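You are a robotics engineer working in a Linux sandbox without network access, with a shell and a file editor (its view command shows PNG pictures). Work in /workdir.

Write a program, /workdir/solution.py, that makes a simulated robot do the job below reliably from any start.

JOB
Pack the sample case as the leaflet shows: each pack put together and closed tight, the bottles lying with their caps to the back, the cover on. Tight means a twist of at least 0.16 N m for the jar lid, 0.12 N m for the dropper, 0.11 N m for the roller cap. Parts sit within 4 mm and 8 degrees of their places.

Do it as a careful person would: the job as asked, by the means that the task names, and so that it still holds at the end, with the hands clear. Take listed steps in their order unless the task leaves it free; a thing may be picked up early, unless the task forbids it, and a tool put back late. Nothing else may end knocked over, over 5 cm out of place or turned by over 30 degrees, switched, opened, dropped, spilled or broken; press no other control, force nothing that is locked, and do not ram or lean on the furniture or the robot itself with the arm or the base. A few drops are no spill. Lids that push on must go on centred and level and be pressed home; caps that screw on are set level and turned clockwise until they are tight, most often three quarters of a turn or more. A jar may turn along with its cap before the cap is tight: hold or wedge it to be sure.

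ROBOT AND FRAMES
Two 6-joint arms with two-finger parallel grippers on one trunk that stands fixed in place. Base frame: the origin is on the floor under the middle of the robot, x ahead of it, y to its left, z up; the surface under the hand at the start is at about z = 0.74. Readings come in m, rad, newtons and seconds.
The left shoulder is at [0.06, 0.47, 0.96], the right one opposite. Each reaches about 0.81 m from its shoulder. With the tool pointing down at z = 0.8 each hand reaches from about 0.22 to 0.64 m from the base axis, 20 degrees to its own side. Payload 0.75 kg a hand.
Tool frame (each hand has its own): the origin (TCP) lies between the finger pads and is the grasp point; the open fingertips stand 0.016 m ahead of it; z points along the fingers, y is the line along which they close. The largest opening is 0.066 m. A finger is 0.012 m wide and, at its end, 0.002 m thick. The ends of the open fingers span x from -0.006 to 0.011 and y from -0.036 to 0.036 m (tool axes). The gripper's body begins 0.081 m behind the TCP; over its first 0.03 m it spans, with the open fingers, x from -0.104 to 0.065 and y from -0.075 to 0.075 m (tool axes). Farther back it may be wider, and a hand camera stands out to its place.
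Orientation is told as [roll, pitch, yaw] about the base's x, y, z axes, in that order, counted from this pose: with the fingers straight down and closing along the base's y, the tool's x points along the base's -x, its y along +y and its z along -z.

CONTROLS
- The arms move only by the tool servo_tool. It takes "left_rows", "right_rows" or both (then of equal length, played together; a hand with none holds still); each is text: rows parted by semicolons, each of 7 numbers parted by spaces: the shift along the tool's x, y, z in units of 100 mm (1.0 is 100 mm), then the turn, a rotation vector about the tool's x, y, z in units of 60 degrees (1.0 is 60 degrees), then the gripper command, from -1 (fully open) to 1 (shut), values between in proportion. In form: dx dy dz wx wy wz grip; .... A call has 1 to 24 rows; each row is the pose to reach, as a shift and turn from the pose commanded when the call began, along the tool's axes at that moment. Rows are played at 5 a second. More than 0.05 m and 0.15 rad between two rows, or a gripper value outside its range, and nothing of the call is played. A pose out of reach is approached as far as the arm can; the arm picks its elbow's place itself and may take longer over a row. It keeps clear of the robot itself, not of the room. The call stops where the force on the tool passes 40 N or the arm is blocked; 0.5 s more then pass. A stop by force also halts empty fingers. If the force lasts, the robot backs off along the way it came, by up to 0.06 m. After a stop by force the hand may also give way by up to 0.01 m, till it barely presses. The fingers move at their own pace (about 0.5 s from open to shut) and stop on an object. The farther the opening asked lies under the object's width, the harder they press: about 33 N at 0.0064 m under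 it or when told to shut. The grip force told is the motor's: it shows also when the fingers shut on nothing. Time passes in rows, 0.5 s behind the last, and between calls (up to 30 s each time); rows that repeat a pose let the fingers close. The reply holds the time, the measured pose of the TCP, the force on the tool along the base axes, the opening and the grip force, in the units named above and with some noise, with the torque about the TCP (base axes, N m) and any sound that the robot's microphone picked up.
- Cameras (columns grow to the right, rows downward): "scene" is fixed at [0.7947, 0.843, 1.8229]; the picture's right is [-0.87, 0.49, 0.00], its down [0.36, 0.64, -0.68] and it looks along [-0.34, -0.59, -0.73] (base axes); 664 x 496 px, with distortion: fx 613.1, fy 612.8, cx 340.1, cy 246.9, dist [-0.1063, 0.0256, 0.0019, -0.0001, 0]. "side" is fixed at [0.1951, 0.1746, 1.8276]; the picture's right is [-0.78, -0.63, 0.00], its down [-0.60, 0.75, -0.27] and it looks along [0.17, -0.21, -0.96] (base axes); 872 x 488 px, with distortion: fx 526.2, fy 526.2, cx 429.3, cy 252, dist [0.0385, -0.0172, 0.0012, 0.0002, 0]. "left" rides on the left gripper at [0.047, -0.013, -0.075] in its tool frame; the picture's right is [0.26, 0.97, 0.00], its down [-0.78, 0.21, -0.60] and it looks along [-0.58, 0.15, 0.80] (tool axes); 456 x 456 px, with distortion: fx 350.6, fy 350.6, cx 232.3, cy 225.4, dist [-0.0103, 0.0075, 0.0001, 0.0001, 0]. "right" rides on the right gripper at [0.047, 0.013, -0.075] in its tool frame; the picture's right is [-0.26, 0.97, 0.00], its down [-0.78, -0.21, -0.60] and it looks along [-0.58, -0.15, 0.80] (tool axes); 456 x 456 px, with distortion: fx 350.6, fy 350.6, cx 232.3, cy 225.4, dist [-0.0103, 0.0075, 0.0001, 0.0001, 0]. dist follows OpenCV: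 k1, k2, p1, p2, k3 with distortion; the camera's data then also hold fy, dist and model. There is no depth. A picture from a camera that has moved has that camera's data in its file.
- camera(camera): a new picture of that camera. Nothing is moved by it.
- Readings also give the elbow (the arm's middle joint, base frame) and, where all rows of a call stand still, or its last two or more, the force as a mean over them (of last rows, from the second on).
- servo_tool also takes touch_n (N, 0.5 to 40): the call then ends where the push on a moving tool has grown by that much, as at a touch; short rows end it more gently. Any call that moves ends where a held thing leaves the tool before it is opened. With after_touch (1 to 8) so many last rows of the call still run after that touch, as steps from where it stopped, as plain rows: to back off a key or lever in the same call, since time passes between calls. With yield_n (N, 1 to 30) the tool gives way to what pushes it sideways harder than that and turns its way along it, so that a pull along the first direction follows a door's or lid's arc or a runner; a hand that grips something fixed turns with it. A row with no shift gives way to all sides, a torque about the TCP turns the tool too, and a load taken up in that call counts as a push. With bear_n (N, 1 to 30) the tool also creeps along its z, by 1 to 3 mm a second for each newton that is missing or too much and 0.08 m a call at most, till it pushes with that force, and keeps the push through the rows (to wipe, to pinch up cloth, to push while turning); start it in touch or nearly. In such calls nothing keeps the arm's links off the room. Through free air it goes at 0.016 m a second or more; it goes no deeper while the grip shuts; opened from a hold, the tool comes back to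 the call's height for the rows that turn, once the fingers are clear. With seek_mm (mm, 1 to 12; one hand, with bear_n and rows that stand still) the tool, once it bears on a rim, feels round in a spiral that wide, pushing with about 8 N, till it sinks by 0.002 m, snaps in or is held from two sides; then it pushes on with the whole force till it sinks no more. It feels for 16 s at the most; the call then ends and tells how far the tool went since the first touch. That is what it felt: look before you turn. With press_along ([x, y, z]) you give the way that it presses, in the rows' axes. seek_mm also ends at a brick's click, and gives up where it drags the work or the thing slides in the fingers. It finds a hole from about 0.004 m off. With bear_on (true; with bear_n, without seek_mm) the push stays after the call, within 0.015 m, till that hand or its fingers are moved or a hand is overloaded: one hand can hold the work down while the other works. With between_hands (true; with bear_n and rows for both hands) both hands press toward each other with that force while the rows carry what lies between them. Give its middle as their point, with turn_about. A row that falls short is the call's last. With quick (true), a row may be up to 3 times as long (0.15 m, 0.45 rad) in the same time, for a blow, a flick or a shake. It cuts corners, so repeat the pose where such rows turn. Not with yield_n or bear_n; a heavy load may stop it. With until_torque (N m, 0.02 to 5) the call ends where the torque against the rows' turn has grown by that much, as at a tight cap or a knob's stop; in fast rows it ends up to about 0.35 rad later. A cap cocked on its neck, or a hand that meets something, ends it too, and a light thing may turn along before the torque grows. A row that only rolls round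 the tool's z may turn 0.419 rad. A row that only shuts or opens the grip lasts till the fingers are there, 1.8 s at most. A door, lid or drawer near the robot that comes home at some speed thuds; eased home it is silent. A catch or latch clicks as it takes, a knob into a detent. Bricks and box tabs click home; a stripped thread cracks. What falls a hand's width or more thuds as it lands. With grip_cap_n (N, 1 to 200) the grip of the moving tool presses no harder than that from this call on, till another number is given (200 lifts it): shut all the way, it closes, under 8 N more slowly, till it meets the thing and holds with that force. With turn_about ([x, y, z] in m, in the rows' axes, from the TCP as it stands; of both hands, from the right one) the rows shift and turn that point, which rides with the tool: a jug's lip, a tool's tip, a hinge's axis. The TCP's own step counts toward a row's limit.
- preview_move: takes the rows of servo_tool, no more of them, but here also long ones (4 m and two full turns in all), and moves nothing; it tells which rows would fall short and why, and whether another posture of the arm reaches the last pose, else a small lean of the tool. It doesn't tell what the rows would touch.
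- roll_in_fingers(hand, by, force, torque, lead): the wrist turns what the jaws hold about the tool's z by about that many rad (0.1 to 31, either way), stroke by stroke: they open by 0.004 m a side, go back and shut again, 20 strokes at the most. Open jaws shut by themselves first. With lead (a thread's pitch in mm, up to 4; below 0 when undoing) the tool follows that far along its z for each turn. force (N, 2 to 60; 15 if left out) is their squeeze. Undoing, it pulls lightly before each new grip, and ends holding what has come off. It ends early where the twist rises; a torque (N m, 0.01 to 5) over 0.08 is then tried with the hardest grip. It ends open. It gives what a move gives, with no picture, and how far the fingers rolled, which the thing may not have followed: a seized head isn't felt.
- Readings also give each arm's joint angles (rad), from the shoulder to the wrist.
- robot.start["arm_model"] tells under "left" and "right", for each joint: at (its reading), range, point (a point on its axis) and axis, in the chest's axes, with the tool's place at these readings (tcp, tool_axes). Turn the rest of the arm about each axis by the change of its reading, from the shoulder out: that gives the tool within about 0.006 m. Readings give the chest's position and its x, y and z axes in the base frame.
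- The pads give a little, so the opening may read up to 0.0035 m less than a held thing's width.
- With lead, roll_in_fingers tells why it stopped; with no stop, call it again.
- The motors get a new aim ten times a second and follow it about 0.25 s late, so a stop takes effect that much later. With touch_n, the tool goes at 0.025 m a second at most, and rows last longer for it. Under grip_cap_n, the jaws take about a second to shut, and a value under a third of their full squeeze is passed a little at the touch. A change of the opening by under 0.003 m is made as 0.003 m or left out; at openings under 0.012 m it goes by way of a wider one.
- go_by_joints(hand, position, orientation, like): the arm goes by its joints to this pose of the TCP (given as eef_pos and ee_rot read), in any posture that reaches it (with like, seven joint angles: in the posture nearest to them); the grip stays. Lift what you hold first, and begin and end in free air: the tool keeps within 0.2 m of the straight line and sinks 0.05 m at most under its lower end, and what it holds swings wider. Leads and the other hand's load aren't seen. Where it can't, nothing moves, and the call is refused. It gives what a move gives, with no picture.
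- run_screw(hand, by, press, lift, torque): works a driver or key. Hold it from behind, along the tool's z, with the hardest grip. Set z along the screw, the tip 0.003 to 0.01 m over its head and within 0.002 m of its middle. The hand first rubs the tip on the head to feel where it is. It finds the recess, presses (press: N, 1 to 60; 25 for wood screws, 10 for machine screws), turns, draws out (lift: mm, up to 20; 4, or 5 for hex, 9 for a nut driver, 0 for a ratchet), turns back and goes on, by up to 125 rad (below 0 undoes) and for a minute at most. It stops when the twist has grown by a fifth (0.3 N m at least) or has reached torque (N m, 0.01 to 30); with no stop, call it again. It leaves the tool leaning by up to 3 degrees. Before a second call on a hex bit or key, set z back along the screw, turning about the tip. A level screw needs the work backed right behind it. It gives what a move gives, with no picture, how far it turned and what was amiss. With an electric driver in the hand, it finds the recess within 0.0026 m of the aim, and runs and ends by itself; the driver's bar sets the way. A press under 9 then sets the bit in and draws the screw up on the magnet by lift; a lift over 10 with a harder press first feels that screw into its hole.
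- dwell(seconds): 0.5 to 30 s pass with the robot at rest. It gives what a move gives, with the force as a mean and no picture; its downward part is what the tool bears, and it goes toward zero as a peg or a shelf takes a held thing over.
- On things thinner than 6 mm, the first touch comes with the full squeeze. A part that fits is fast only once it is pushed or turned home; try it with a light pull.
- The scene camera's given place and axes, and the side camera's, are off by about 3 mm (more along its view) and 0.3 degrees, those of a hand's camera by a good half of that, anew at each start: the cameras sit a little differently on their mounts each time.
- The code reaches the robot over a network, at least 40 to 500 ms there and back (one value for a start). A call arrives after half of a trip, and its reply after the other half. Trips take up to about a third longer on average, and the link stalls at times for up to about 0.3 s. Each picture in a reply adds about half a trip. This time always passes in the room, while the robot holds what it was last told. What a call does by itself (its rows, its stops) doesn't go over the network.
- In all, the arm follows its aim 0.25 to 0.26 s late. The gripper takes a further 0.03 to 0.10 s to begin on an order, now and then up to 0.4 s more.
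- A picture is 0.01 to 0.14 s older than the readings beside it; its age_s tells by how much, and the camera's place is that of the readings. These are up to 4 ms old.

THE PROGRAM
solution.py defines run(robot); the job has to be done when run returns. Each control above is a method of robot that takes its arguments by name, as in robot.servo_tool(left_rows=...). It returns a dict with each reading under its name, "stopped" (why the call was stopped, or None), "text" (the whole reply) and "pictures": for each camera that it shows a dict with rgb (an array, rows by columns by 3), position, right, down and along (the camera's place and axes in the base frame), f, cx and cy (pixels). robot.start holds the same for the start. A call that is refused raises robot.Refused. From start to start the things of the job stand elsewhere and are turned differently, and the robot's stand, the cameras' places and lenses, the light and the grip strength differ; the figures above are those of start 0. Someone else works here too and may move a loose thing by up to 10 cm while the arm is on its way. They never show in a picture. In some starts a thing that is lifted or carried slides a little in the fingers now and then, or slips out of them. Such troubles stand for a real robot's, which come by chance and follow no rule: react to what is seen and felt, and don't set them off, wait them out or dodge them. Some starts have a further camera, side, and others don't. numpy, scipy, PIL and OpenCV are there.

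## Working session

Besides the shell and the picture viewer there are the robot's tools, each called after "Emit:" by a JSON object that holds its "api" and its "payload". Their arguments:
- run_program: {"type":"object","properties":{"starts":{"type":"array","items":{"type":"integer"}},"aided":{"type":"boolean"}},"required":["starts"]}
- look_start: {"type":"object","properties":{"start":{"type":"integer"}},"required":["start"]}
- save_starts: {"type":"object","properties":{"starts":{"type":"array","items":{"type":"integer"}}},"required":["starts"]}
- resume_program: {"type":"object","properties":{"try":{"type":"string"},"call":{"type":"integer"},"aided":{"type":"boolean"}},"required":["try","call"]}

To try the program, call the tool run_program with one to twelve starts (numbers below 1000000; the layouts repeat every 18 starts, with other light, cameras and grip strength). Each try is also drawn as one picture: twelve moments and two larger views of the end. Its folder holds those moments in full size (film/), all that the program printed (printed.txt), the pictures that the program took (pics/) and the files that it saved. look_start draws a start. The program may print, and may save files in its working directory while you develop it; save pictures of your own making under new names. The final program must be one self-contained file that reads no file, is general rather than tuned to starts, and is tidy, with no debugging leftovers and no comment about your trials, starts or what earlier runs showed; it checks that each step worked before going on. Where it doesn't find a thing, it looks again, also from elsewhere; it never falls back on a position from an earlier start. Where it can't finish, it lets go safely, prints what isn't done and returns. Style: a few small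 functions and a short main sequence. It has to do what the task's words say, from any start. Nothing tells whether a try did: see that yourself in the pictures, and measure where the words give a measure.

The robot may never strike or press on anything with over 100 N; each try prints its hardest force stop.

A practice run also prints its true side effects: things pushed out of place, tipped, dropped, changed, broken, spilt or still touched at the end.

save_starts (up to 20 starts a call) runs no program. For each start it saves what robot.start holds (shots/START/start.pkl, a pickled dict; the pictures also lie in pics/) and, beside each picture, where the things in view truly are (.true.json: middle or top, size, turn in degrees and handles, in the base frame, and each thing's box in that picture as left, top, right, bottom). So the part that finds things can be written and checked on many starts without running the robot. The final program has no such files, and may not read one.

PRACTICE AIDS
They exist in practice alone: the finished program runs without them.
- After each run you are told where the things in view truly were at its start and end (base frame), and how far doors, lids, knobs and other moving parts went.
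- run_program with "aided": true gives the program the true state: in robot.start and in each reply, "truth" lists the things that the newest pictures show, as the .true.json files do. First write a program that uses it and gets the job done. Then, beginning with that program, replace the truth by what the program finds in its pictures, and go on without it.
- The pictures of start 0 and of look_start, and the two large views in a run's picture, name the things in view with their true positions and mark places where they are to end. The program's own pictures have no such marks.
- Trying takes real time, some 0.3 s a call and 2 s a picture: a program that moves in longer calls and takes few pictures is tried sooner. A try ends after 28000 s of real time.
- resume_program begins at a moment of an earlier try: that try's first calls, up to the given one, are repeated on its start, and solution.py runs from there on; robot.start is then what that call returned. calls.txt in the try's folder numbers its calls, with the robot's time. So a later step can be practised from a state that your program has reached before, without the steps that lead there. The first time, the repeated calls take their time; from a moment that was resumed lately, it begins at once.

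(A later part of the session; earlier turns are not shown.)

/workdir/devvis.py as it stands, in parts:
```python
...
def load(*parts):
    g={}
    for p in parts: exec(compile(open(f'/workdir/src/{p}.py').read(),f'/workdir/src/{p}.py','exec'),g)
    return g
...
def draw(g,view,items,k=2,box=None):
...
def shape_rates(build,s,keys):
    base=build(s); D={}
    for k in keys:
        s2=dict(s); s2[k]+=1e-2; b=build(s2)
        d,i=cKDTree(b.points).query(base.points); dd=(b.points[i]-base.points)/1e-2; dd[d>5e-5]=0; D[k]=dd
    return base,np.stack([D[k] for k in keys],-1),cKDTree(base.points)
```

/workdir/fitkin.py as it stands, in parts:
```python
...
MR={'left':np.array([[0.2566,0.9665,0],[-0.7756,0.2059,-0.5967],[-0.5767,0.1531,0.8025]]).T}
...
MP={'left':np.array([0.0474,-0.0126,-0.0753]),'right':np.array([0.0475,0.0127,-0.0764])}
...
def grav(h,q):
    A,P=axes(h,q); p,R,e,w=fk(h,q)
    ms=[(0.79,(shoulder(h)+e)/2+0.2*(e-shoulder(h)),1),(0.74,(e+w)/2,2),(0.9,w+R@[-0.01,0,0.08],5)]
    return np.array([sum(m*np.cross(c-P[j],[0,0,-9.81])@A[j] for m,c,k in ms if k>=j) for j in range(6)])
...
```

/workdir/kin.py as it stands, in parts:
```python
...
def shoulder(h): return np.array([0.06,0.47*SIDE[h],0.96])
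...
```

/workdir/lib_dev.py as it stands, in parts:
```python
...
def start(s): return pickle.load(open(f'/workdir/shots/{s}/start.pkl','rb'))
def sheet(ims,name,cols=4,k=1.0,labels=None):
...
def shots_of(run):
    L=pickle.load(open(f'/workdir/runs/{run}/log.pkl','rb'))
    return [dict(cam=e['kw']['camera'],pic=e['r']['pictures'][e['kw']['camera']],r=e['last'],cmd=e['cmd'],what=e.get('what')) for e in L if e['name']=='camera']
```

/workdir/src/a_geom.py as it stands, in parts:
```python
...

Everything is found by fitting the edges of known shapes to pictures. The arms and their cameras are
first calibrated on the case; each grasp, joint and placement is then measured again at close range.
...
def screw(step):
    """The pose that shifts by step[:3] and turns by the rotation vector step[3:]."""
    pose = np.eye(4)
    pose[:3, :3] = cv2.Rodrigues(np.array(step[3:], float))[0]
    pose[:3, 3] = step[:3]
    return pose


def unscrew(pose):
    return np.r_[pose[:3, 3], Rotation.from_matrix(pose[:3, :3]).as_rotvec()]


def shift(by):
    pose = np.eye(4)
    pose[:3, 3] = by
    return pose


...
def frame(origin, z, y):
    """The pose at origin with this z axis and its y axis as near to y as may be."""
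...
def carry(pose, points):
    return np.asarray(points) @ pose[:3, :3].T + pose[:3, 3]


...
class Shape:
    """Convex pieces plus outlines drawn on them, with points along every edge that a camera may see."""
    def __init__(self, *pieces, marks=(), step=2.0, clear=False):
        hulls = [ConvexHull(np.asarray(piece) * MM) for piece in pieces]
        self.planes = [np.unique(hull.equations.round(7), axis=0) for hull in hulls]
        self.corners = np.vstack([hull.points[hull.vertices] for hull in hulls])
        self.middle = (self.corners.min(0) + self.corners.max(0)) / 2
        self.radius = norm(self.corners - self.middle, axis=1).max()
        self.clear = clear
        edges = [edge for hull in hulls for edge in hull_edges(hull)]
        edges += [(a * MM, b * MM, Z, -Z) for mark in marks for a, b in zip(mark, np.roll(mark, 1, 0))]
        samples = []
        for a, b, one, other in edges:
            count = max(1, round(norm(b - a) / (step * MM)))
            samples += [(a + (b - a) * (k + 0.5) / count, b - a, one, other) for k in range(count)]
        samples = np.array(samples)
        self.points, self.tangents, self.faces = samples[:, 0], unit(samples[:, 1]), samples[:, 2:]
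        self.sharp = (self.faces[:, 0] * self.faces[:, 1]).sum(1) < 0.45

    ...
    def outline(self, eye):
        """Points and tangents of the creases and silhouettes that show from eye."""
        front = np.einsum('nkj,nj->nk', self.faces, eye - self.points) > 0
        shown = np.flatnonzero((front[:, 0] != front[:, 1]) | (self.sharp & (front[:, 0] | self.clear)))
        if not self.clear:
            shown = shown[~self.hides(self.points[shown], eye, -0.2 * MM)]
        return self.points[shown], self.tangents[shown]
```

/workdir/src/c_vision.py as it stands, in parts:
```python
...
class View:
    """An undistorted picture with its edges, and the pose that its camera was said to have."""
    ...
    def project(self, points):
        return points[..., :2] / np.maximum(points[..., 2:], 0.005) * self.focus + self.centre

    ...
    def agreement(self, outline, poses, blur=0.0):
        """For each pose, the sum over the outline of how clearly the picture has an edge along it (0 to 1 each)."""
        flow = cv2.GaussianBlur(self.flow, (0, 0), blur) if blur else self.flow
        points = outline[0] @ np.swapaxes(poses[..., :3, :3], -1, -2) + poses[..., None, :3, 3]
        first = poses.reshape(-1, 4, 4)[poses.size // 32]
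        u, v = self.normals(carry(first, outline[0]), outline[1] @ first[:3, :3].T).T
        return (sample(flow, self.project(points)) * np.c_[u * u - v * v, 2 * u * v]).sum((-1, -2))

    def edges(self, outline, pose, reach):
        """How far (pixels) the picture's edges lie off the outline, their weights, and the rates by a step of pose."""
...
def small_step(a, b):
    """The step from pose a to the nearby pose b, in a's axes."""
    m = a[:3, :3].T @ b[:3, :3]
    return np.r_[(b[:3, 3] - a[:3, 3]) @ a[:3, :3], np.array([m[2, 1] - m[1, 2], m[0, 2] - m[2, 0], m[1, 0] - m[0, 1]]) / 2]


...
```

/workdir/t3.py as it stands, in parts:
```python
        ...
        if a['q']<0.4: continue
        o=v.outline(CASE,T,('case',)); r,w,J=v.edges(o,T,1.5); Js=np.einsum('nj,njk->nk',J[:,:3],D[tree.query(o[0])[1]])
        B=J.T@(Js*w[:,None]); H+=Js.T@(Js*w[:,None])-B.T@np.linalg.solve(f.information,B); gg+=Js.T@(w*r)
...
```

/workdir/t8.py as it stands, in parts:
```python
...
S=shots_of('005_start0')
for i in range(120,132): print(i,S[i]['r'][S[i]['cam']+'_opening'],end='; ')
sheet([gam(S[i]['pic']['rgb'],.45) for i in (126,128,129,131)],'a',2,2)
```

View /workdir/view/a.png

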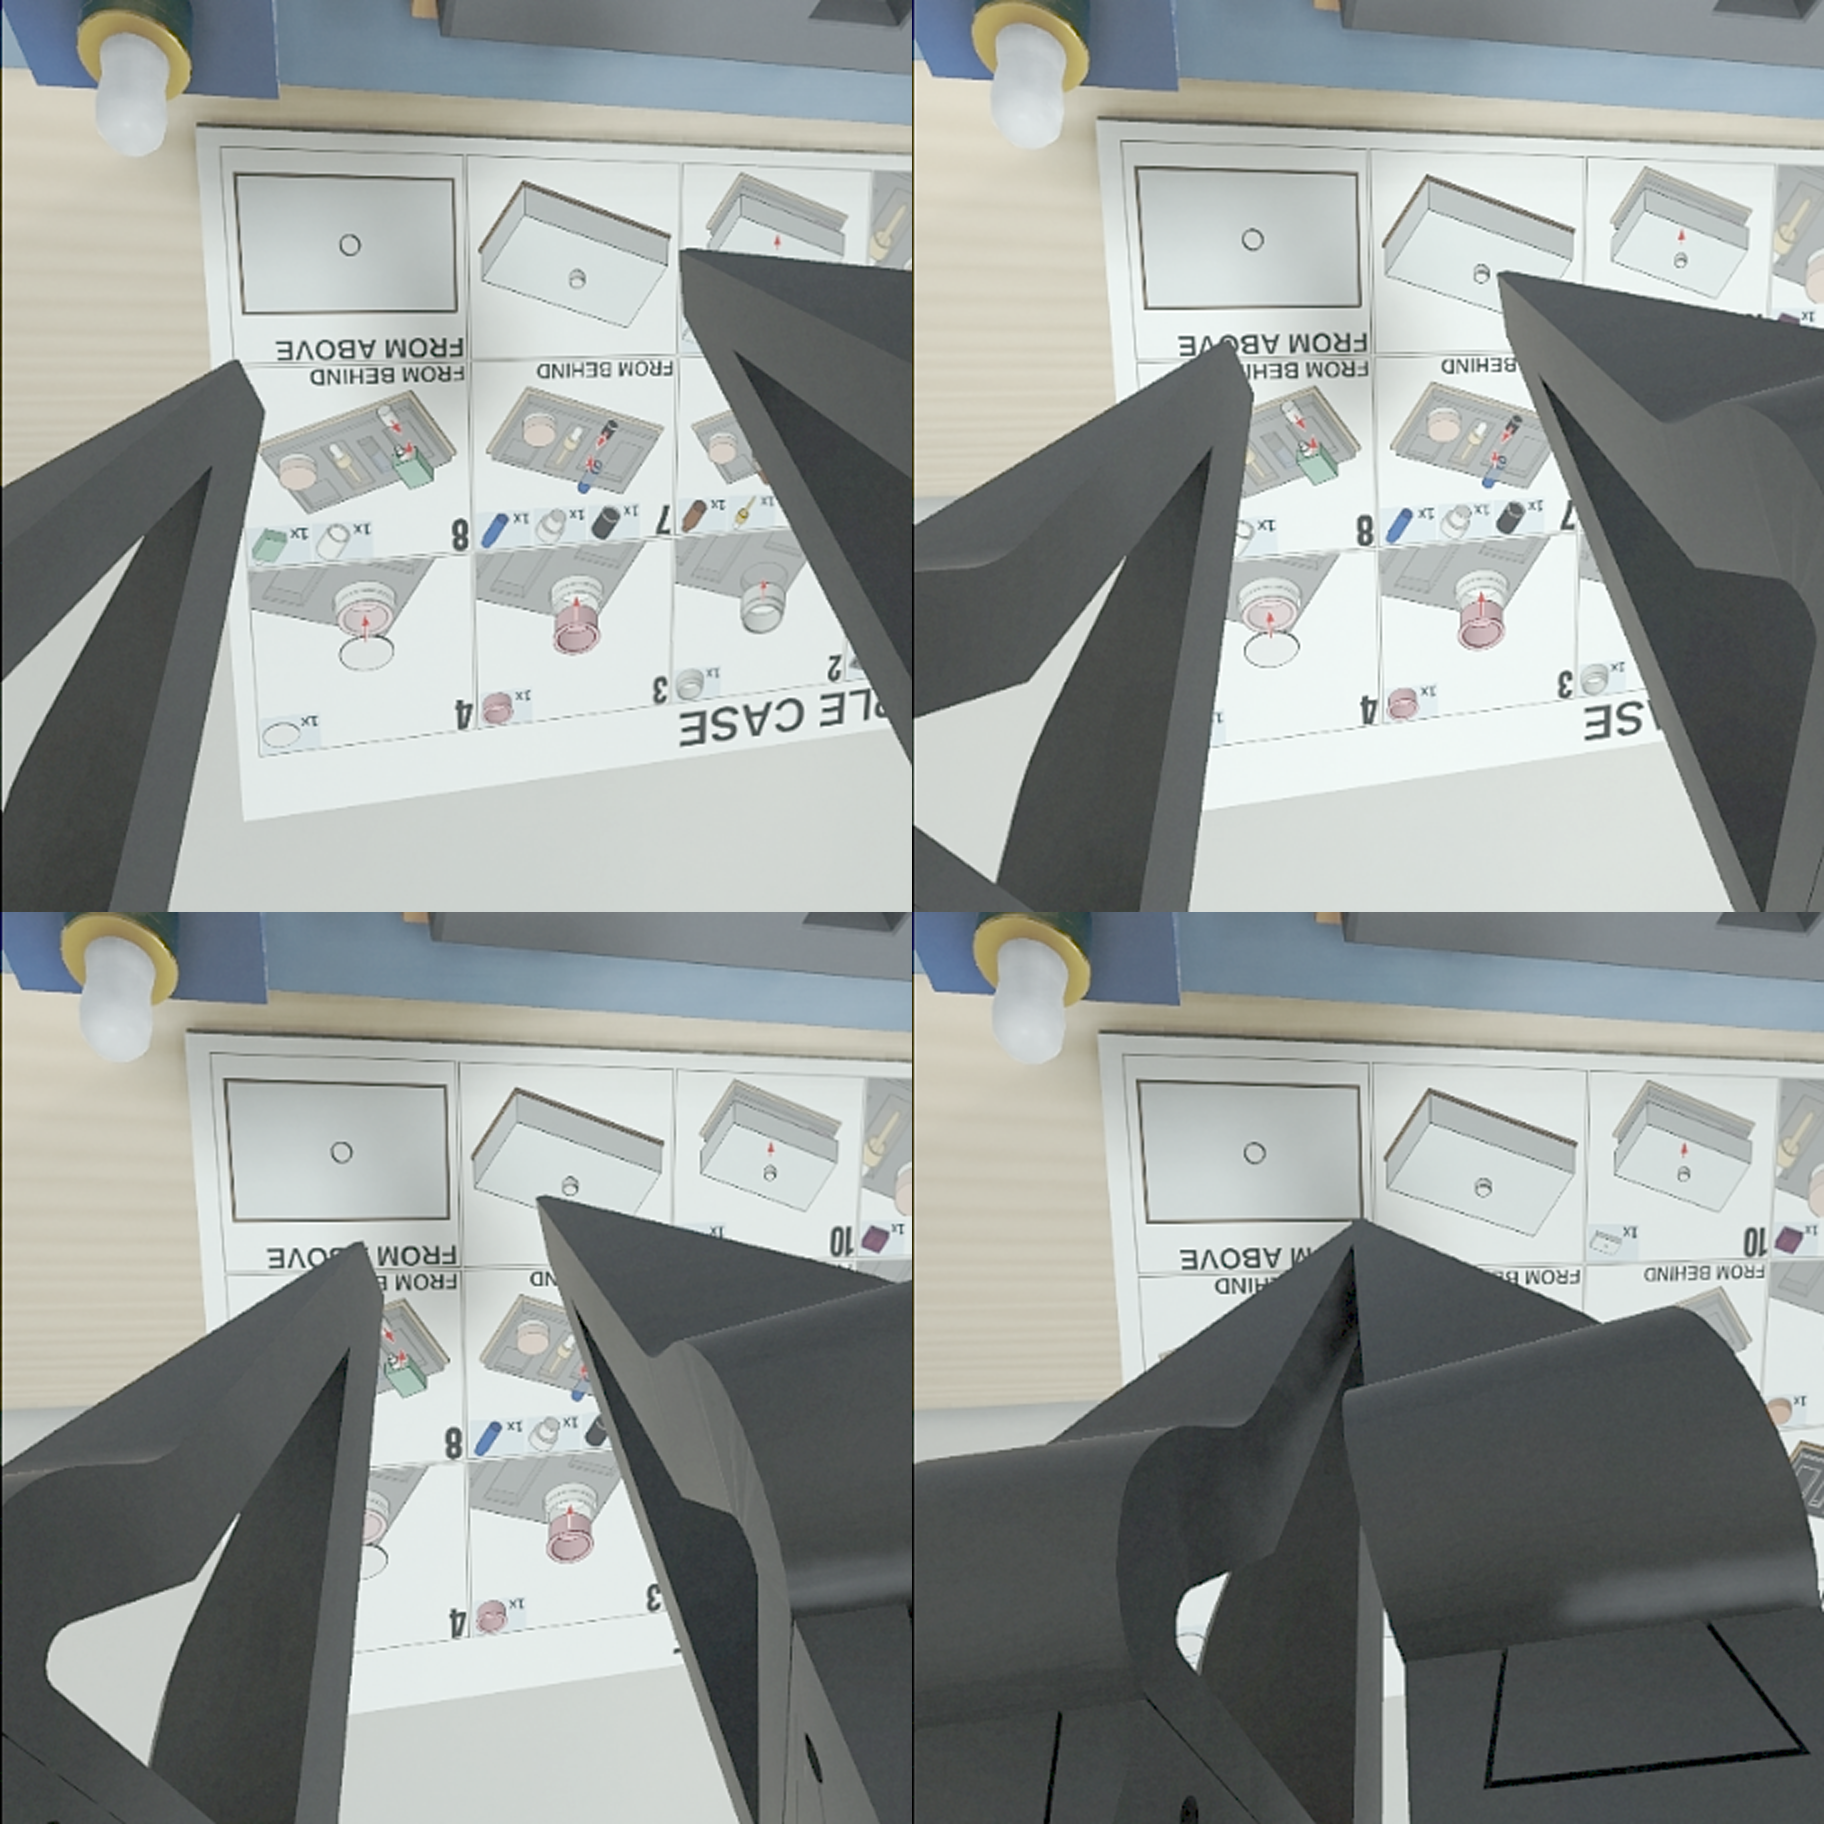

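```bash
cd /workdir; cat > t9.py <<'E'
from devvis import *
g=load('a_geom','c_vision'); globals().update({k:v for k,v in g.items() if k[0]!='_'})
from fitkin import MR,MP,least_squares
S=shots_of('005_start0')
M={h:np.r_[np.c_[MR[h],MP[h]],[[0,0,0,1]]] for h in MR}
v=View(S[126]['pic'])
obs={'top':[(-1,66.1,238,360),(-1,39.9,1235-912,338),(-1,25.9,362,1241-912),(1,66.1,680,252),(1,39.9,1497-912,274),(1,25.9,536,1197-912)],
'bot':[(-1,66.1,265,412),(-1,39.9,1254-912,395),(-1,25.9,384,1296-912),(1,66.1,686,316),(1,39.9,1505-912,336),(1,25.9,548,1257-912)],
'apex':[(-1,66.1,212,467),(-1,39.9,1212-912,447),(-1,25.9,350,1348-912),(1,66.1,734,350),(1,39.9,1540-912,375),(1,25.9,575,1305-912)],
'kink':[(-1,39.9,1028-912,682),(-1,25.9,195,1580-912),(-1,0,1272-912,1555-912),(1,39.9,1696-912,567),(1,25.9,681,1497-912)],
'kink2':[(-1,25.9,158,1458-912),(-1,0,1243-912,1425-912),(1,39.9,1660-912,420),(1,25.9,650,1354-912)],
'bulge':[(-1,39.9,1025-912,770),(-1,25.9,162,1697-912),(-1,66.1,14,790)],
}
for k,o in obs.items():
    def res(x):
        return np.ravel([v.project(carry(inv(M['right']),np.array([x[0],x[3]+s*(x[1]+w/2),x[2]])*MM))-(np.array([u,vv])-.5)/2 for s,w,u,vv in o])
    r=least_squares(res,[0,0,0,0]); print(k,r.x.round(2),r.fun.round(1))
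E
python3 t9.py
```

```text
top [ 5.71 -0.03 17.44 -0.89] [ 0.6 -0.4 -1.6  0.7  1.1 -0.3 -0.2 -0.6  0.1  0.   0.1  0.5]
bot [-3.77 -0.14 16.69 -0.98] [-0.3  0.2 -0.  -0.3  0.3  0.2 -0.6 -0.6  0.8 -0.2 -0.1  0.8]
apex [-1.27  2.2   0.14 -1.15] [ 0.3  0.4  0.4  0.6 -0.3  0.7  0.5  0.9  0.1  0.2 -0.9 -2.7]
kink [  9.14   5.12 -43.5   -0.46] [-0.2  0.7  1.2  0.5 -0.9 -1.   0.8 -0.2 -0.9  0. ]
kink2 [ 18.22   4.69 -39.12  -0.5 ] [ 1.8 -1.  -2.2 -1.5  3.1  1.  -2.7  1.3]
bulge [-21.04 224.13 -32.14 194.3 ] [-1.3  4.8  0.3 -6.6  1.   1.9]
```

```bash
cd /workdir; cat > t9.py <<'E'
from devvis import *
g=load('a_geom','c_vision'); globals().update({k:v for k,v in g.items() if k[0]!='_'})
from fitkin import MR,MP,least_squares
S=shots_of('005_start0')
M={h:np.r_[np.c_[MR[h],MP[h]],[[0,0,0,1]]] for h in MR}
def finger(s,sg):
    P=[[s['xa'],0,16],[s['xb'],0,16],[s['xa'],s['t'],16],[s['xb'],s['t'],16],[s['xA'],s['yI'],-39],[s['xB'],s['yI'],-39],[s['xA'],s['yO'],-39],[s['xB'],s['yO'],-39]]
    sh=Shape(np.array(P)*[1,sg,1],step=1.0); k=sh.points[:,2]>-0.035
    for a in ('points','tangents','faces','sharp'): setattr(sh,a,getattr(sh,a)[k])
    return sh
s=dict(xa=-3.8,xb=5.7,t=1.0,xA=-22,xB=18,yI=4.7,yO=17); keys=list(s)
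V=[(S[i]['cam'],View(S[i]['pic']),S[i]['r'][S[i]['cam']+'_opening']) for i in (120,121,122,123,126,127,128,129)]
def poses(h,x,w): return [inv(M[h]@screw(x))@shift([0,sg*w/2,0]) for sg in (1,-1)]
xs={h:np.zeros(6) for h in M}
for it in range(10):
    R={sg:shape_rates(lambda s:finger(s,sg),s,keys) for sg in (1,-1)}
    n=len(keys); H=np.diag(np.r_[np.ones(n)*.01,np.tile([1/.003**2]*3+[1/.005**2]*3,2)]); gr=np.r_[np.zeros(n),-np.diag(H)[n:]*np.r_[xs['left'],xs['right']]]
    for h,v,w in V:
        for k,sg in enumerate((1,-1)):
            sh,D,tree=R[sg]; T=poses(h,xs[h],w)[k]; o=v.outline(sh,T); r,wt,J=v.edges(o,T,[14,12,10,8,6,4,3,2,2,2][it])
            rate=np.array([small_step(T,poses(h,xs[h]+1e-5*e,w)[k]) for e in np.eye(6)]).T/1e-5
            A=np.zeros((len(r),n+12)); A[:,:n]=np.einsum('nj,njk->nk',J[:,:3],D[tree.query(o[0])[1]]); A[:,n+6*(h=='right'):][:,:6]=J@rate
            H+=A.T@(A*wt[:,None]); gr+=A.T@(wt*r)
    d=np.linalg.solve(H,gr)
    for k,x in zip(keys,d): s[k]+=x
    xs['left']+=d[n:n+6]; xs['right']+=d[n+6:]
print({k:round(float(v),2) for k,v in s.items()},{h:(x*1000).round(1) for h,x in xs.items()},np.sqrt(np.diag(inv(H)))[:n].round(2))
sheet([draw(g,v,[(finger(s,sg),T) for sg,T in zip((1,-1),poses(h,xs[h],w))],1.3) for h,v,w in (V[0],V[2],V[3],V[4],V[6],V[7])],'a',3)
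E
python3 t9.py
```

```text
{'xa': -1.2, 'xb': 7.69, 't': -0.0, 'xA': -18.6, 'xB': 18.29, 'yI': 4.33, 'yO': 23.1} {'left': array([ -3.6,  -0. ,   1.4, -14.6,  35.5, -25. ]), 'right': array([-0.4,  2.3, -6. , 12.5,  8.8, -1.4])} [1.98 1.98 0.06 1.97 1.96 0.09 0.25]
```

View /workdir/view/a.png

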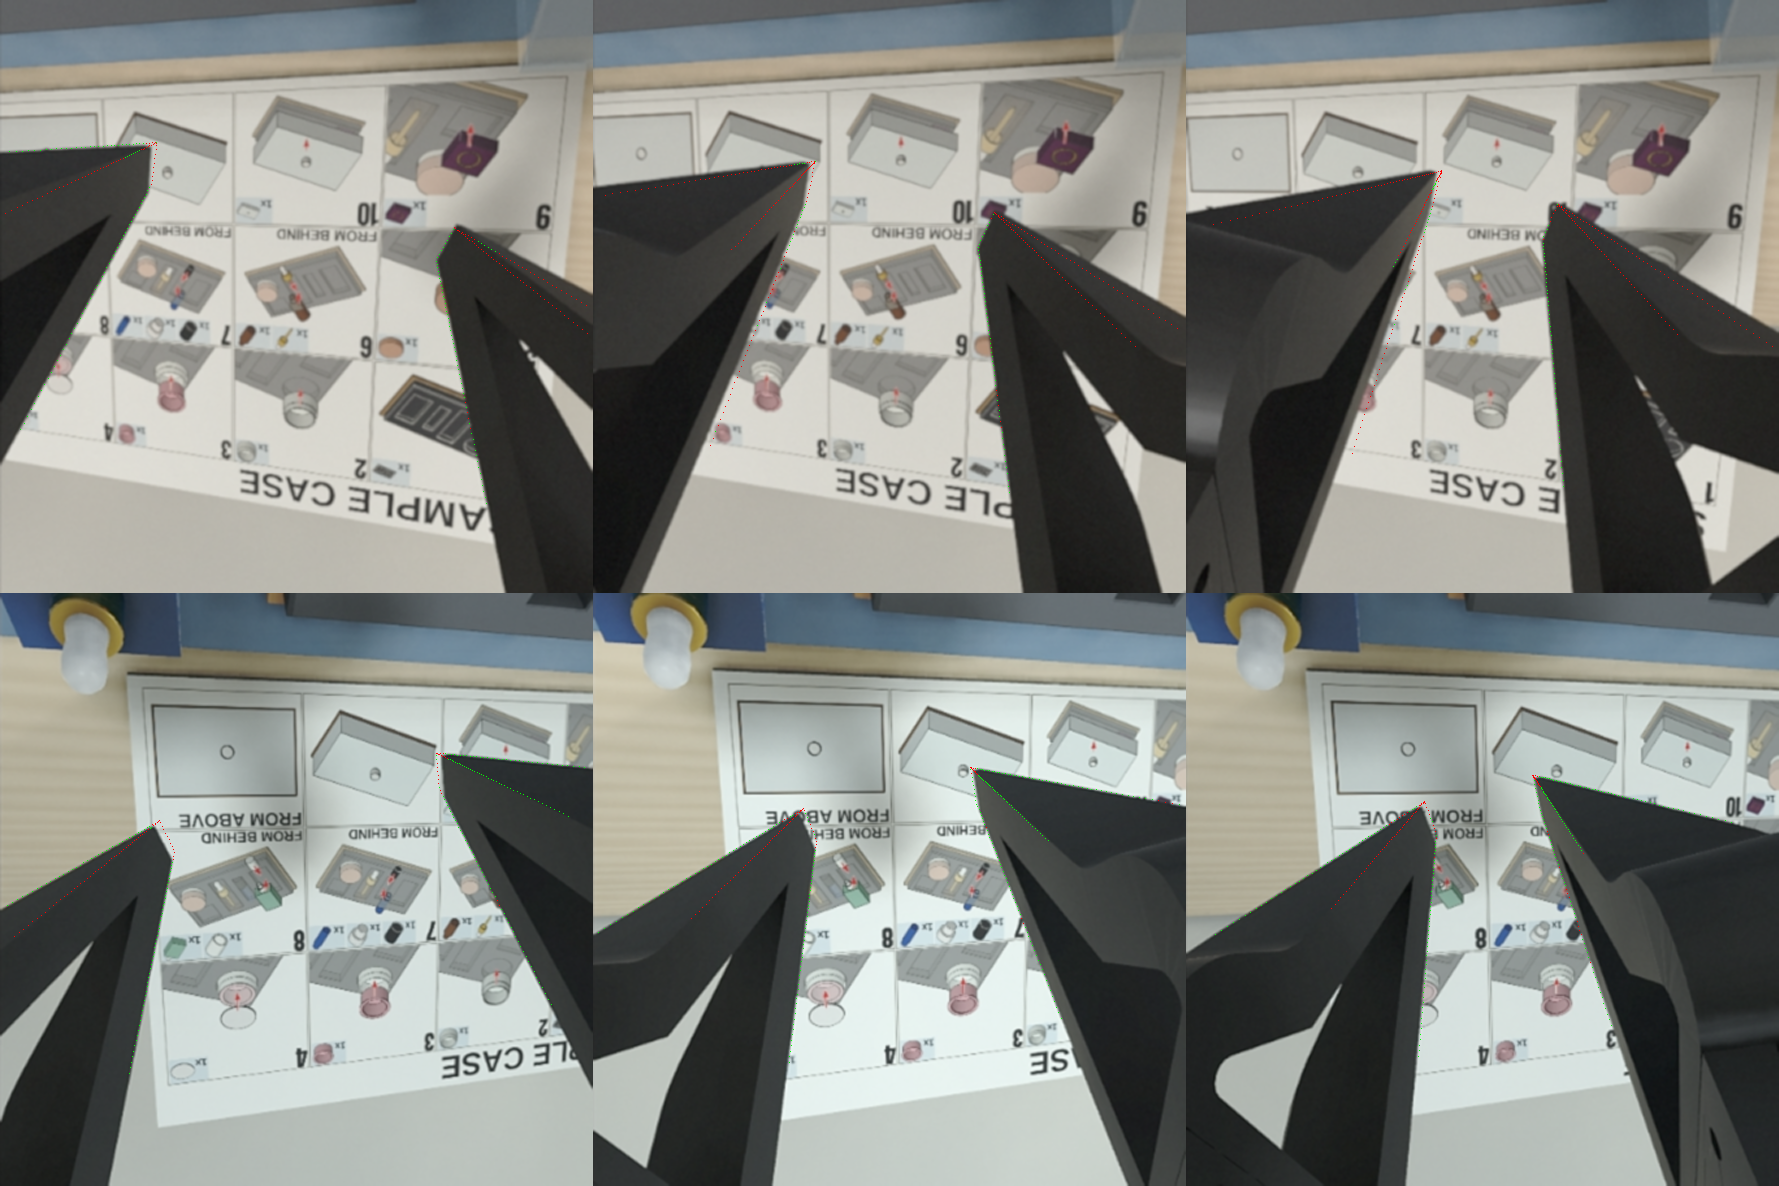

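```bash
cd /workdir; cat > t9.py <<'E'
from devvis import *
g=load('a_geom','c_vision'); globals().update({k:v for k,v in g.items() if k[0]!='_'})
from fitkin import MR,MP,least_squares
S=shots_of('005_start0')
M={h:np.r_[np.c_[MR[h],MP[h]],[[0,0,0,1]]] for h in MR}
def finger(s,sg):
    z=s['zt']; y=s['yi']
    P=[[s['xa'],y,z],[s['xb'],y,z],[s['xa'],y+s['t'],z],[s['xb'],y+s['t'],z],[s['xA'],s['yI'],-39],[s['xB'],s['yI'],-39],[s['xA'],s['yO'],-39],[s['xB'],s['yO'],-39]]
    sh=Shape(np.array(P)*[1,sg,1],step=1.0); k=sh.points[:,2]>-0.03
    for a in ('points','tangents','faces','sharp'): setattr(sh,a,getattr(sh,a)[k])
    sh.sharp[:]=False
    return sh
s=dict(xa=-3.5,xb=6,t=1.0,xA=-21,xB=17,yI=4.7,yO=21,zt=16.5,yi=0); keys=list(s)
V=[((S[i]['cam'],0),View(S[i]['pic']),S[i]['r'][S[i]['cam']+'_opening']) for i in (120,121,122,123,126,127,128,129)]
for n in range(1,18):
    st=start(n); V+=[((h,n),View(st['pictures'][h]),st[h+'_opening']) for h in M]
def poses(h,x,w): return [inv(M[h[0]]@screw(x))@shift([0,sg*w/2,0]) for sg in (1,-1)]
xs={h:np.zeros(6) for h,_,_ in V}; idx={h:i for i,h in enumerate(xs)}
F={sg:finger(s,sg) for sg in (1,-1)}
G=np.array([[i,j,k,0,0,0] for i in np.arange(-6,6.1,.6) for j in np.arange(-6,6.1,.6) for k in np.arange(-8,8.1,1)])*MM
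for h in xs:
    _,v,w=next(a for a in V if a[0]==h); sc=0
    for sg,T in zip((1,-1),poses(h,np.zeros(6),w)):
        Ts=np.repeat(T[None],len(G),0); Ts[:,:3,3]-=G[:,:3]; sc=sc+v.agreement(v.outline(F[sg],T),Ts,1.5)
    xs[h]=G[sc.argmax()].copy()
for it in range(10):
    R={sg:shape_rates(lambda s:finger(s,sg),s,keys) for sg in (1,-1)}
    n=len(keys); H=np.diag(np.r_[np.ones(n)*.01,np.tile([1/.002**2]*3+[1/.003**2]*3,len(xs))]); gr=np.r_[np.zeros(n),-np.diag(H)[n:]*np.concatenate(list(xs.values()))]
    for h,v,w in V:
        for k,sg in enumerate((1,-1)):
            sh,D,tree=R[sg]; T=poses(h,xs[h],w)[k]; o=v.outline(sh,T); r,wt,J=v.edges(o,T,[8,8,6,6,4,4,3,2,2,2][it])
            rate=np.array([small_step(T,poses(h,xs[h]+1e-5*e,w)[k]) for e in np.eye(6)]).T/1e-5
            A=np.zeros((len(r),len(H))); A[:,:n]=np.einsum('nj,njk->nk',J[:,:3],D[tree.query(o[0])[1]]); A[:,n+6*idx[h]:][:,:6]=J@rate
            H+=A.T@(A*wt[:,None]); gr+=A.T@(wt*r)
    d=np.linalg.solve(H,gr)
    for k,x in zip(keys,d): s[k]+=x
    for h in xs: xs[h]+=d[n+6*idx[h]:][:6]
print({k:round(float(v),2) for k,v in s.items()},np.sqrt(np.diag(inv(H)))[:n].round(2))
for side in M:
    A=np.array([x for h,x in xs.items() if h[0]==side])*1000; print(side,A.mean(0).round(1),A.std(0).round(1),A[0].round(1))
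sheet([draw(g,v,[(finger(s,sg),T) for sg,T in zip((1,-1),poses(h,xs[h],w))],1.3) for h,v,w in (V[0],V[2],V[12],V[4],V[6],V[15])],'a',3)
E
python3 t9.py
```

```text
{'xa': -1.64, 'xb': 8.4, 't': 1.8, 'xA': -21.08, 'xB': 19.53, 'yI': 5.44, 'yO': 25.84, 'zt': 16.42, 'yi': 0.16} [0.34 0.34 0.09 0.37 0.35 0.07 0.33 0.35 0.04]
left [ 0.2  0.5 -0.5  0.1  1.3 -0.3] [1.  0.8 2.2 1.2 1.2 1.5] [ 0.1  0.2  2.2 -1.   0.8 -0.7]
right [ 0.3 -0.6  0.5 -0.2 -0.2  1.3] [1.1 0.9 1.9 0.9 0.9 1.3] [ 0.5 -1.5 -3.2 -0.6 -0.4 -0.9]
```

View /workdir/view/a.png

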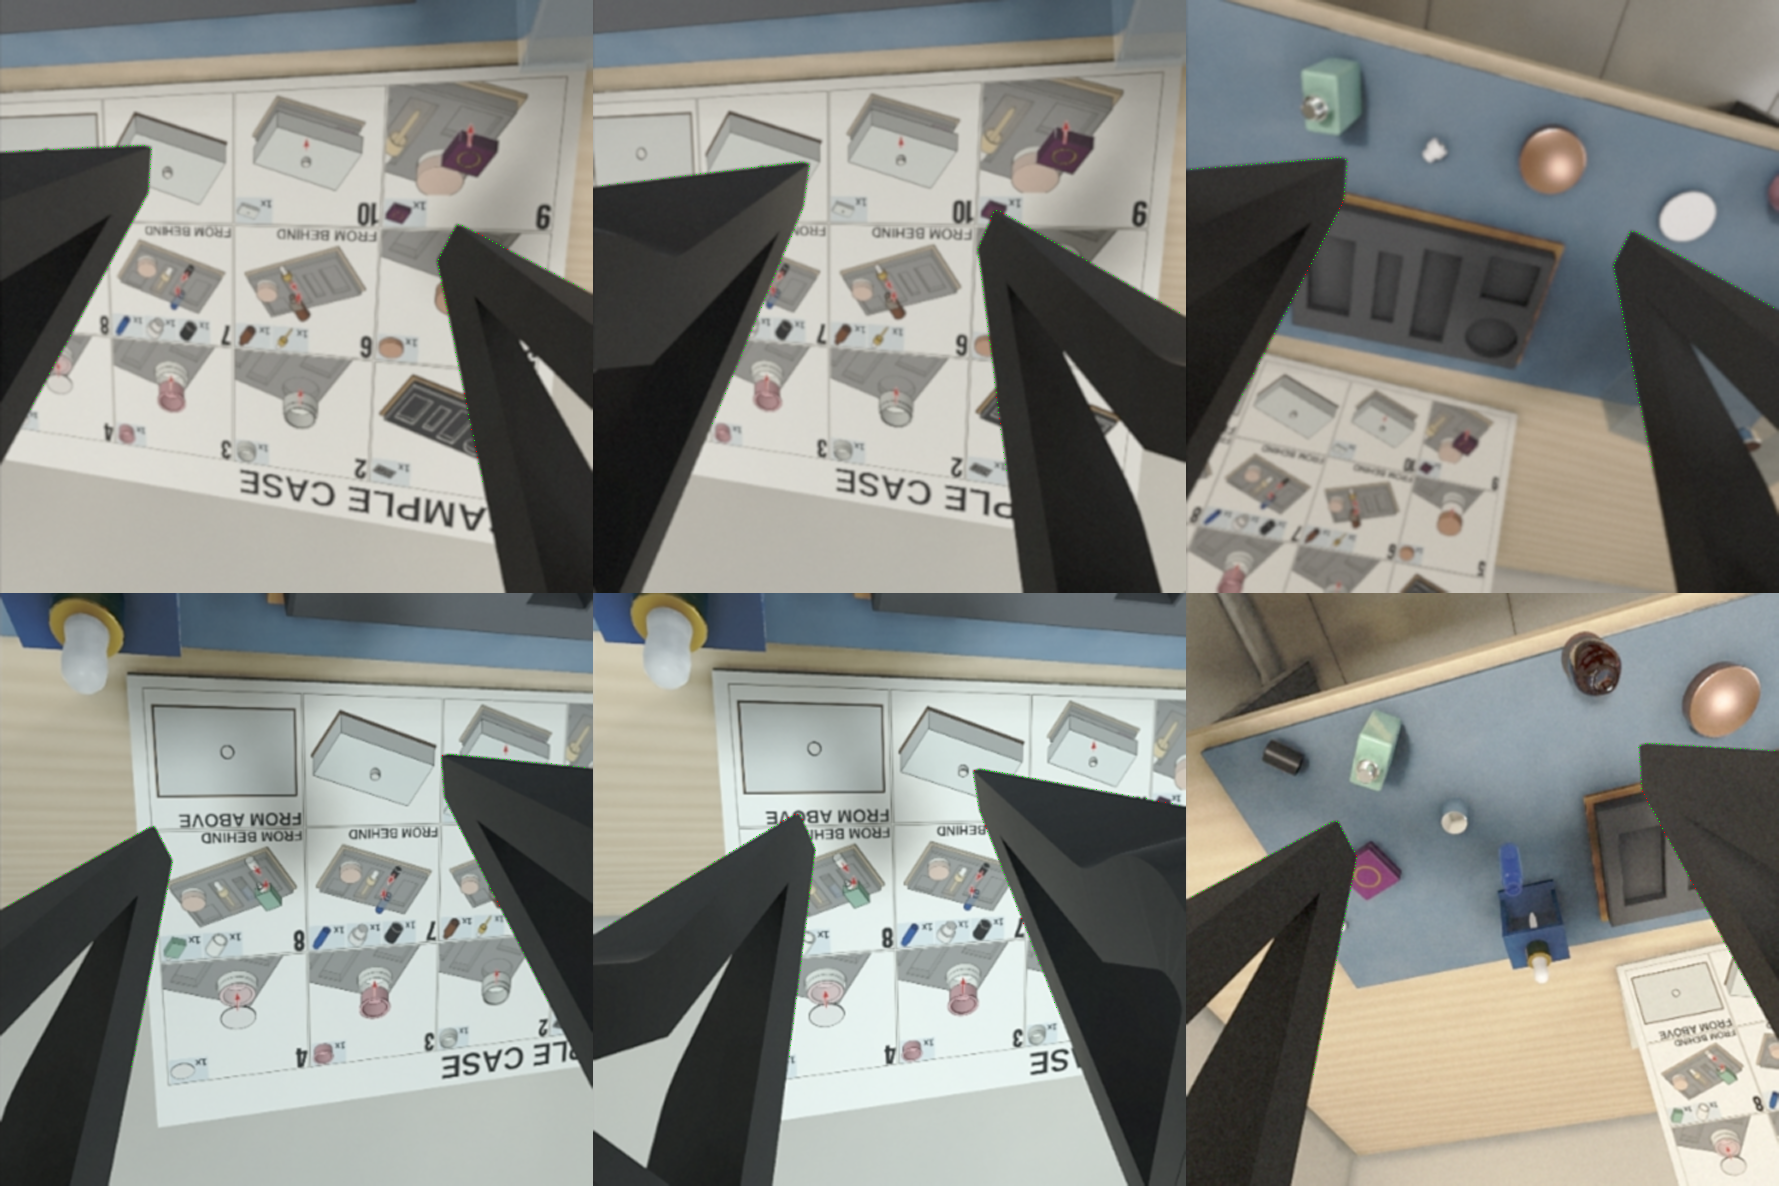

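```bash
cd /workdir; cat > t10.py <<'E'
from devvis import *
g=load('a_geom','c_vision'); globals().update({k:v for k,v in g.items() if k[0]!='_'})
from fitkin import MR,MP,rot
M={h:np.r_[np.c_[MR[h],MP[h]],[[0,0,0,1]]] for h in MR}
def E(r,h): T=shift(r[h+'_eef_pos']); T[:3,:3]=rot(r[h+'_ee_rot']); return T
def told(p): return frame(p['position'],p['along'],p['down'])
for h in M:
    A=np.array([unscrew(inv(E(st,h))@told(st['pictures'][h])@inv(M[h])) for st in map(start,range(18))])*1000
    print(h,A.mean(0).round(2),A.std(0).round(2))
    for run in ('004_start0','004_start9','005_start0'):
        A=np.array([unscrew(inv(E(s['r'],h))@told(s['pic'])@inv(M[h])) for s in shots_of(run) if s['cam']==h])*1000
        print(run,A.mean(0).round(2),A.std(0).round(2))
st=start(3); print({k:v for k,v in st['pictures']['left'].items() if k!='rgb'}); print(st.keys())
print([ (round(start(n)['pictures']['left']['f'],1),round(start(n)['pictures']['left']['cx'],1)) for n in range(18)])
E
python3 t10.py
```

```text
left [-0.14  0.03 -0.01 -0.49  0.18  0.25] [0.38 0.4  0.19 0.83 1.49 0.73]
004_start0 [-0.04 -0.09  0.04  0.65  0.1   0.  ] [0.43 0.59 0.21 1.33 1.51 0.64]
004_start9 [-0.11  0.06 -0.04  0.23 -0.22 -0.3 ] [0.28 0.41 0.16 0.85 0.67 0.67]
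005_start0 [-0.42 -0.14 -0.09  0.43 -0.65  0.49] [0.46 0.52 0.28 1.52 1.49 0.94]
right [-0.2  -0.26  0.06 -0.06  0.28 -0.84] [0.6  0.46 0.21 1.19 1.42 0.93]
004_start0 [ 0.11 -0.01 -0.12 -0.04  0.59 -0.53] [0.36 0.63 0.24 1.55 1.54 0.86]
004_start9 [-0.04  0.14  0.13  0.25 -0.08 -1.73] [0.52 0.41 0.31 0.82 0.67 0.63]
005_start0 [ 0.01 -0.04 -0.1  -0.31 -0.17 -0.79] [0.51 0.72 0.27 1.24 1.53 0.85]
{'position': array([0.2382, 0.0443, 1.1287]), 'right': array([-0.2541,  0.9671,  0.0125]), 'down': array([0.779 , 0.197 , 0.5953]), 'along': array([ 0.5732,  0.1611, -0.8034]), 'f': 350.6, 'cx': 232.3, 'cy': 225.4, 'fy': 350.6, 'dist': array([-0.0103,  0.0075,  0.0001,  0.0001,  0.    ]), 'model': 'radial', 'age_s': 0.131}
dict_keys(['stopped', 'text', 'time_s', 'left_eef_pos', 'left_ee_rot', 'left_force', 'left_wrist_torque', 'left_opening', 'left_grip_force', 'left_joint angles', 'left_elbow', 'right_eef_pos', 'right_ee_rot', 'right_force', 'right_wrist_torque', 'right_opening', 'right_grip_force', 'right_joint angles', 'right_elbow', 'chest position', 'chest axes', 'pictures', 'arm_model'])
[(350.6, 232.3), (350.6, 232.3), (350.6, 232.3), (350.6, 232.3), (350.6, 232.3), (350.6, 232.3), (350.6, 232.3), (350.6, 232.3), (350.6, 232.3), (350.6, 232.3), (350.6, 232.3), (350.6, 232.3), (350.6, 232.3), (350.6, 232.3), (350.6, 232.3), (350.6, 232.3), (350.6, 232.3), (350.6, 232.3)]
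```

```bash
cd /workdir; cat > t6.py <<'E'
from lib_dev import *
from fitkin import *
np.set_printoptions(suppress=True,linewidth=200)
ALL=[]
for run in ('004_start0','004_start9','005_start0'):
  L=pickle.load(open(f'runs/{run}/log.pkl','rb'))
  for h in SIDE:
    D=[];prev=None;ts=[]
    for b,a,e in zip(L,L[1:],L[2:]):
        if e['name']=='dwell' and a['name']=='go_by_joints' and a['kw']['hand']==h:
            r=e['r']; q=q6(r,h); qc=min(ik(h,*e['cmd'][h]),key=lambda b:np.abs(b-q).sum())
            qb=q6(b['last'] or b['r'],h); w=fk(h,q)[3]-shoulder(h); 
            D.append((q-qc,q-qb,grav(h,q),q6(a['r'],h)-qc)); ts.append((np.abs(q-qb).max(),a['r']['time_s']-(b['last'] or b['r'])['time_s']))
    d,mv,g,d0=map(np.array,zip(*D))
    for j in range(6):
        k=np.abs(mv[:,j])>0.05; s=np.sign(mv[k,j]); A=np.c_[g[k,j],-s,-s*abs(g[k,j])]; c=np.linalg.lstsq(A,d[k,j]*1000,rcond=None)[0]; c0=np.linalg.lstsq(A,d0[k,j]*1000,rcond=None)[0]
        print(run,h,j,'sag/Nm,band,band/Nm',c.round(2),'res',(d[k,j]*1000-A@c).std().round(1),'at once',c0.round(2),'g',np.percentile(g[k,j],[5,95]).round(2))
print(np.array(sorted(ts))[::8].round(2).tolist())
E
python3 t6.py | cut -c1-170
```

```text
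004_start0 left 0 sag/Nm,band,band/Nm [0.   2.22 0.  ] res 1.2 at once [0.  2.8 0. ] g [0. 0.]
004_start0 left 1 sag/Nm,band,band/Nm [ 3.2  11.15  1.01] res 2.5 at once [ 3.18 10.91  1.23] g [5.76 9.63]
004_start0 left 2 sag/Nm,band,band/Nm [ 1.46  9.32 -1.06] res 4.9 at once [1.61 1.66 1.73] g [3.49 4.05]
004_start0 left 3 sag/Nm,band,band/Nm [15.    0.13  8.56] res 3.0 at once [12.47  1.44 11.03] g [-0.39  0.23]
004_start0 left 4 sag/Nm,band,band/Nm [-0.08  3.98 -2.9 ] res 3.5 at once [ 1.41  5.08 -1.98] g [-0.01  0.33]
004_start0 left 5 sag/Nm,band,band/Nm [-0.7   2.21 37.84] res 3.5 at once [-8.25  3.95 18.11] g [-0.03  0.04]
004_start0 right 0 sag/Nm,band,band/Nm [0.   2.44 0.  ] res 1.0 at once [0.   3.11 0.  ] g [0. 0.]
004_start0 right 1 sag/Nm,band,band/Nm [ 3.16 11.02  1.02] res 2.0 at once [ 3.18 12.34  1.07] g [6.07 9.88]
004_start0 right 2 sag/Nm,band,band/Nm [ 1.49 15.02 -2.52] res 3.7 at once [ 1.61 20.67 -3.21] g [3.63 4.15]
004_start0 right 3 sag/Nm,band,band/Nm [8.65 1.64 8.16] res 2.7 at once [11.6   3.68  3.53] g [-0.29  0.26]
004_start0 right 4 sag/Nm,band,band/Nm [  5.4    3.96 -10.33] res 3.6 at once [  4.7    5.91 -12.72] g [-0.05  0.38]
004_start0 right 5 sag/Nm,band,band/Nm [-11.7    2.05  36.74] res 2.6 at once [19.53  2.89 80.27] g [-0.03  0.04]
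004_start9 left 0 sag/Nm,band,band/Nm [0.   2.33 0.  ] res 1.1 at once [0.   3.13 0.  ] g [0. 0.]
004_start9 left 1 sag/Nm,band,band/Nm [ 3.22 10.93  1.2 ] res 1.8 at once [ 3.14 12.82  1.21] g [5.81 9.29]
004_start9 left 2 sag/Nm,band,band/Nm [ 1.64 -0.66  1.73] res 2.7 at once [ 1.95 16.49 -2.04] g [3.46 4.  ]
004_start9 left 3 sag/Nm,band,band/Nm [11.49  1.07  2.39] res 2.9 at once [12.55  2.22  9.35] g [-0.28  0.27]
004_start9 left 4 sag/Nm,band,band/Nm [ 6.33  4.12 -2.85] res 2.6 at once [ 9.19  6.53 -7.99] g [-0.13  0.31]
004_start9 left 5 sag/Nm,band,band/Nm [-22.7    3.57 -18.9 ] res 3.2 at once [-12.23   4.74  -2.31] g [-0.03  0.03]
004_start9 right 0 sag/Nm,band,band/Nm [0.   2.73 0.  ] res 1.0 at once [0.   3.16 0.  ] g [0. 0.]
004_start9 right 1 sag/Nm,band,band/Nm [ 3.17 11.26  0.88] res 2.3 at once [ 3.15 14.38  0.73] g [5.17 9.69]
004_start9 right 2 sag/Nm,band,band/Nm [ 1.44 11.06 -1.58] res 3.8 at once [ 1.55 18.17 -2.76] g [3.55 4.04]
004_start9 right 3 sag/Nm,band,band/Nm [12.3   2.41  0.01] res 2.6 at once [12.63  2.98  3.8 ] g [-0.37  0.24]
004_start9 right 4 sag/Nm,band,band/Nm [ 11.28   4.83 -10.13] res 2.8 at once [ 9.68  6.39 -8.34] g [-0.12  0.37]
004_start9 right 5 sag/Nm,band,band/Nm [35.04  0.73 82.53] res 2.9 at once [27.79  2.67 50.56] g [-0.03  0.04]
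005_start0 left 0 sag/Nm,band,band/Nm [0.   1.89 0.  ] res 1.1 at once [0.   3.05 0.  ] g [0. 0.]
005_start0 left 1 sag/Nm,band,band/Nm [3.12 5.08 1.92] res 2.9 at once [3.18 5.93 2.04] g [4.56 9.56]
005_start0 left 2 sag/Nm,band,band/Nm [ 2.11 -3.08  3.1 ] res 4.5 at once [ 1.9  -1.36  3.46] g [2.87 3.9 ]
005_start0 left 3 sag/Nm,band,band/Nm [3.64 2.01 1.89] res 2.5 at once [4.43 3.26 8.65] g [-0.26  0.29]
005_start0 left 4 sag/Nm,band,band/Nm [9.8  2.94 4.58] res 3.8 at once [6.92 4.55 8.22] g [-0.33  0.24]
005_start0 left 5 sag/Nm,band,band/Nm [ 36.7    3.33 -49.61] res 3.3 at once [61.81  4.17  0.87] g [-0.02  0.02]
005_start0 right 0 sag/Nm,band,band/Nm [0.   2.71 0.  ] res 1.3 at once [0.   3.47 0.  ] g [0. 0.]
005_start0 right 1 sag/Nm,band,band/Nm [3.22 7.92 1.39] res 2.1 at once [3.24 9.77 1.4 ] g [4.08 9.16]
005_start0 right 2 sag/Nm,band,band/Nm [1.68 5.39 0.19] res 3.2 at once [ 1.69  9.14 -0.01] g [3.02 4.02]
005_start0 right 3 sag/Nm,band,band/Nm [ 7.19  2.51 -0.94] res 2.7 at once [9.97 4.57 1.59] g [-0.27  0.34]
005_start0 right 4 sag/Nm,band,band/Nm [ 2.11  3.48 -1.11] res 3.3 at once [ 3.98  5.94 -4.  ] g [-0.27  0.3 ]
005_start0 right 5 sag/Nm,band,band/Nm [ 50.13   4.21 -30.67] res 3.3 at once [54.72  5.63  6.7 ] g [-0.02  0.02]
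[[0.11, 1.4], [0.32, 1.7], [0.44, 1.8], [0.54, 1.9], [0.62, 2.0], [0.75, 1.8], [0.83, 2.0], [1.01, 2.1], [1.61, 2.4], [3.2, 3.6]]
```

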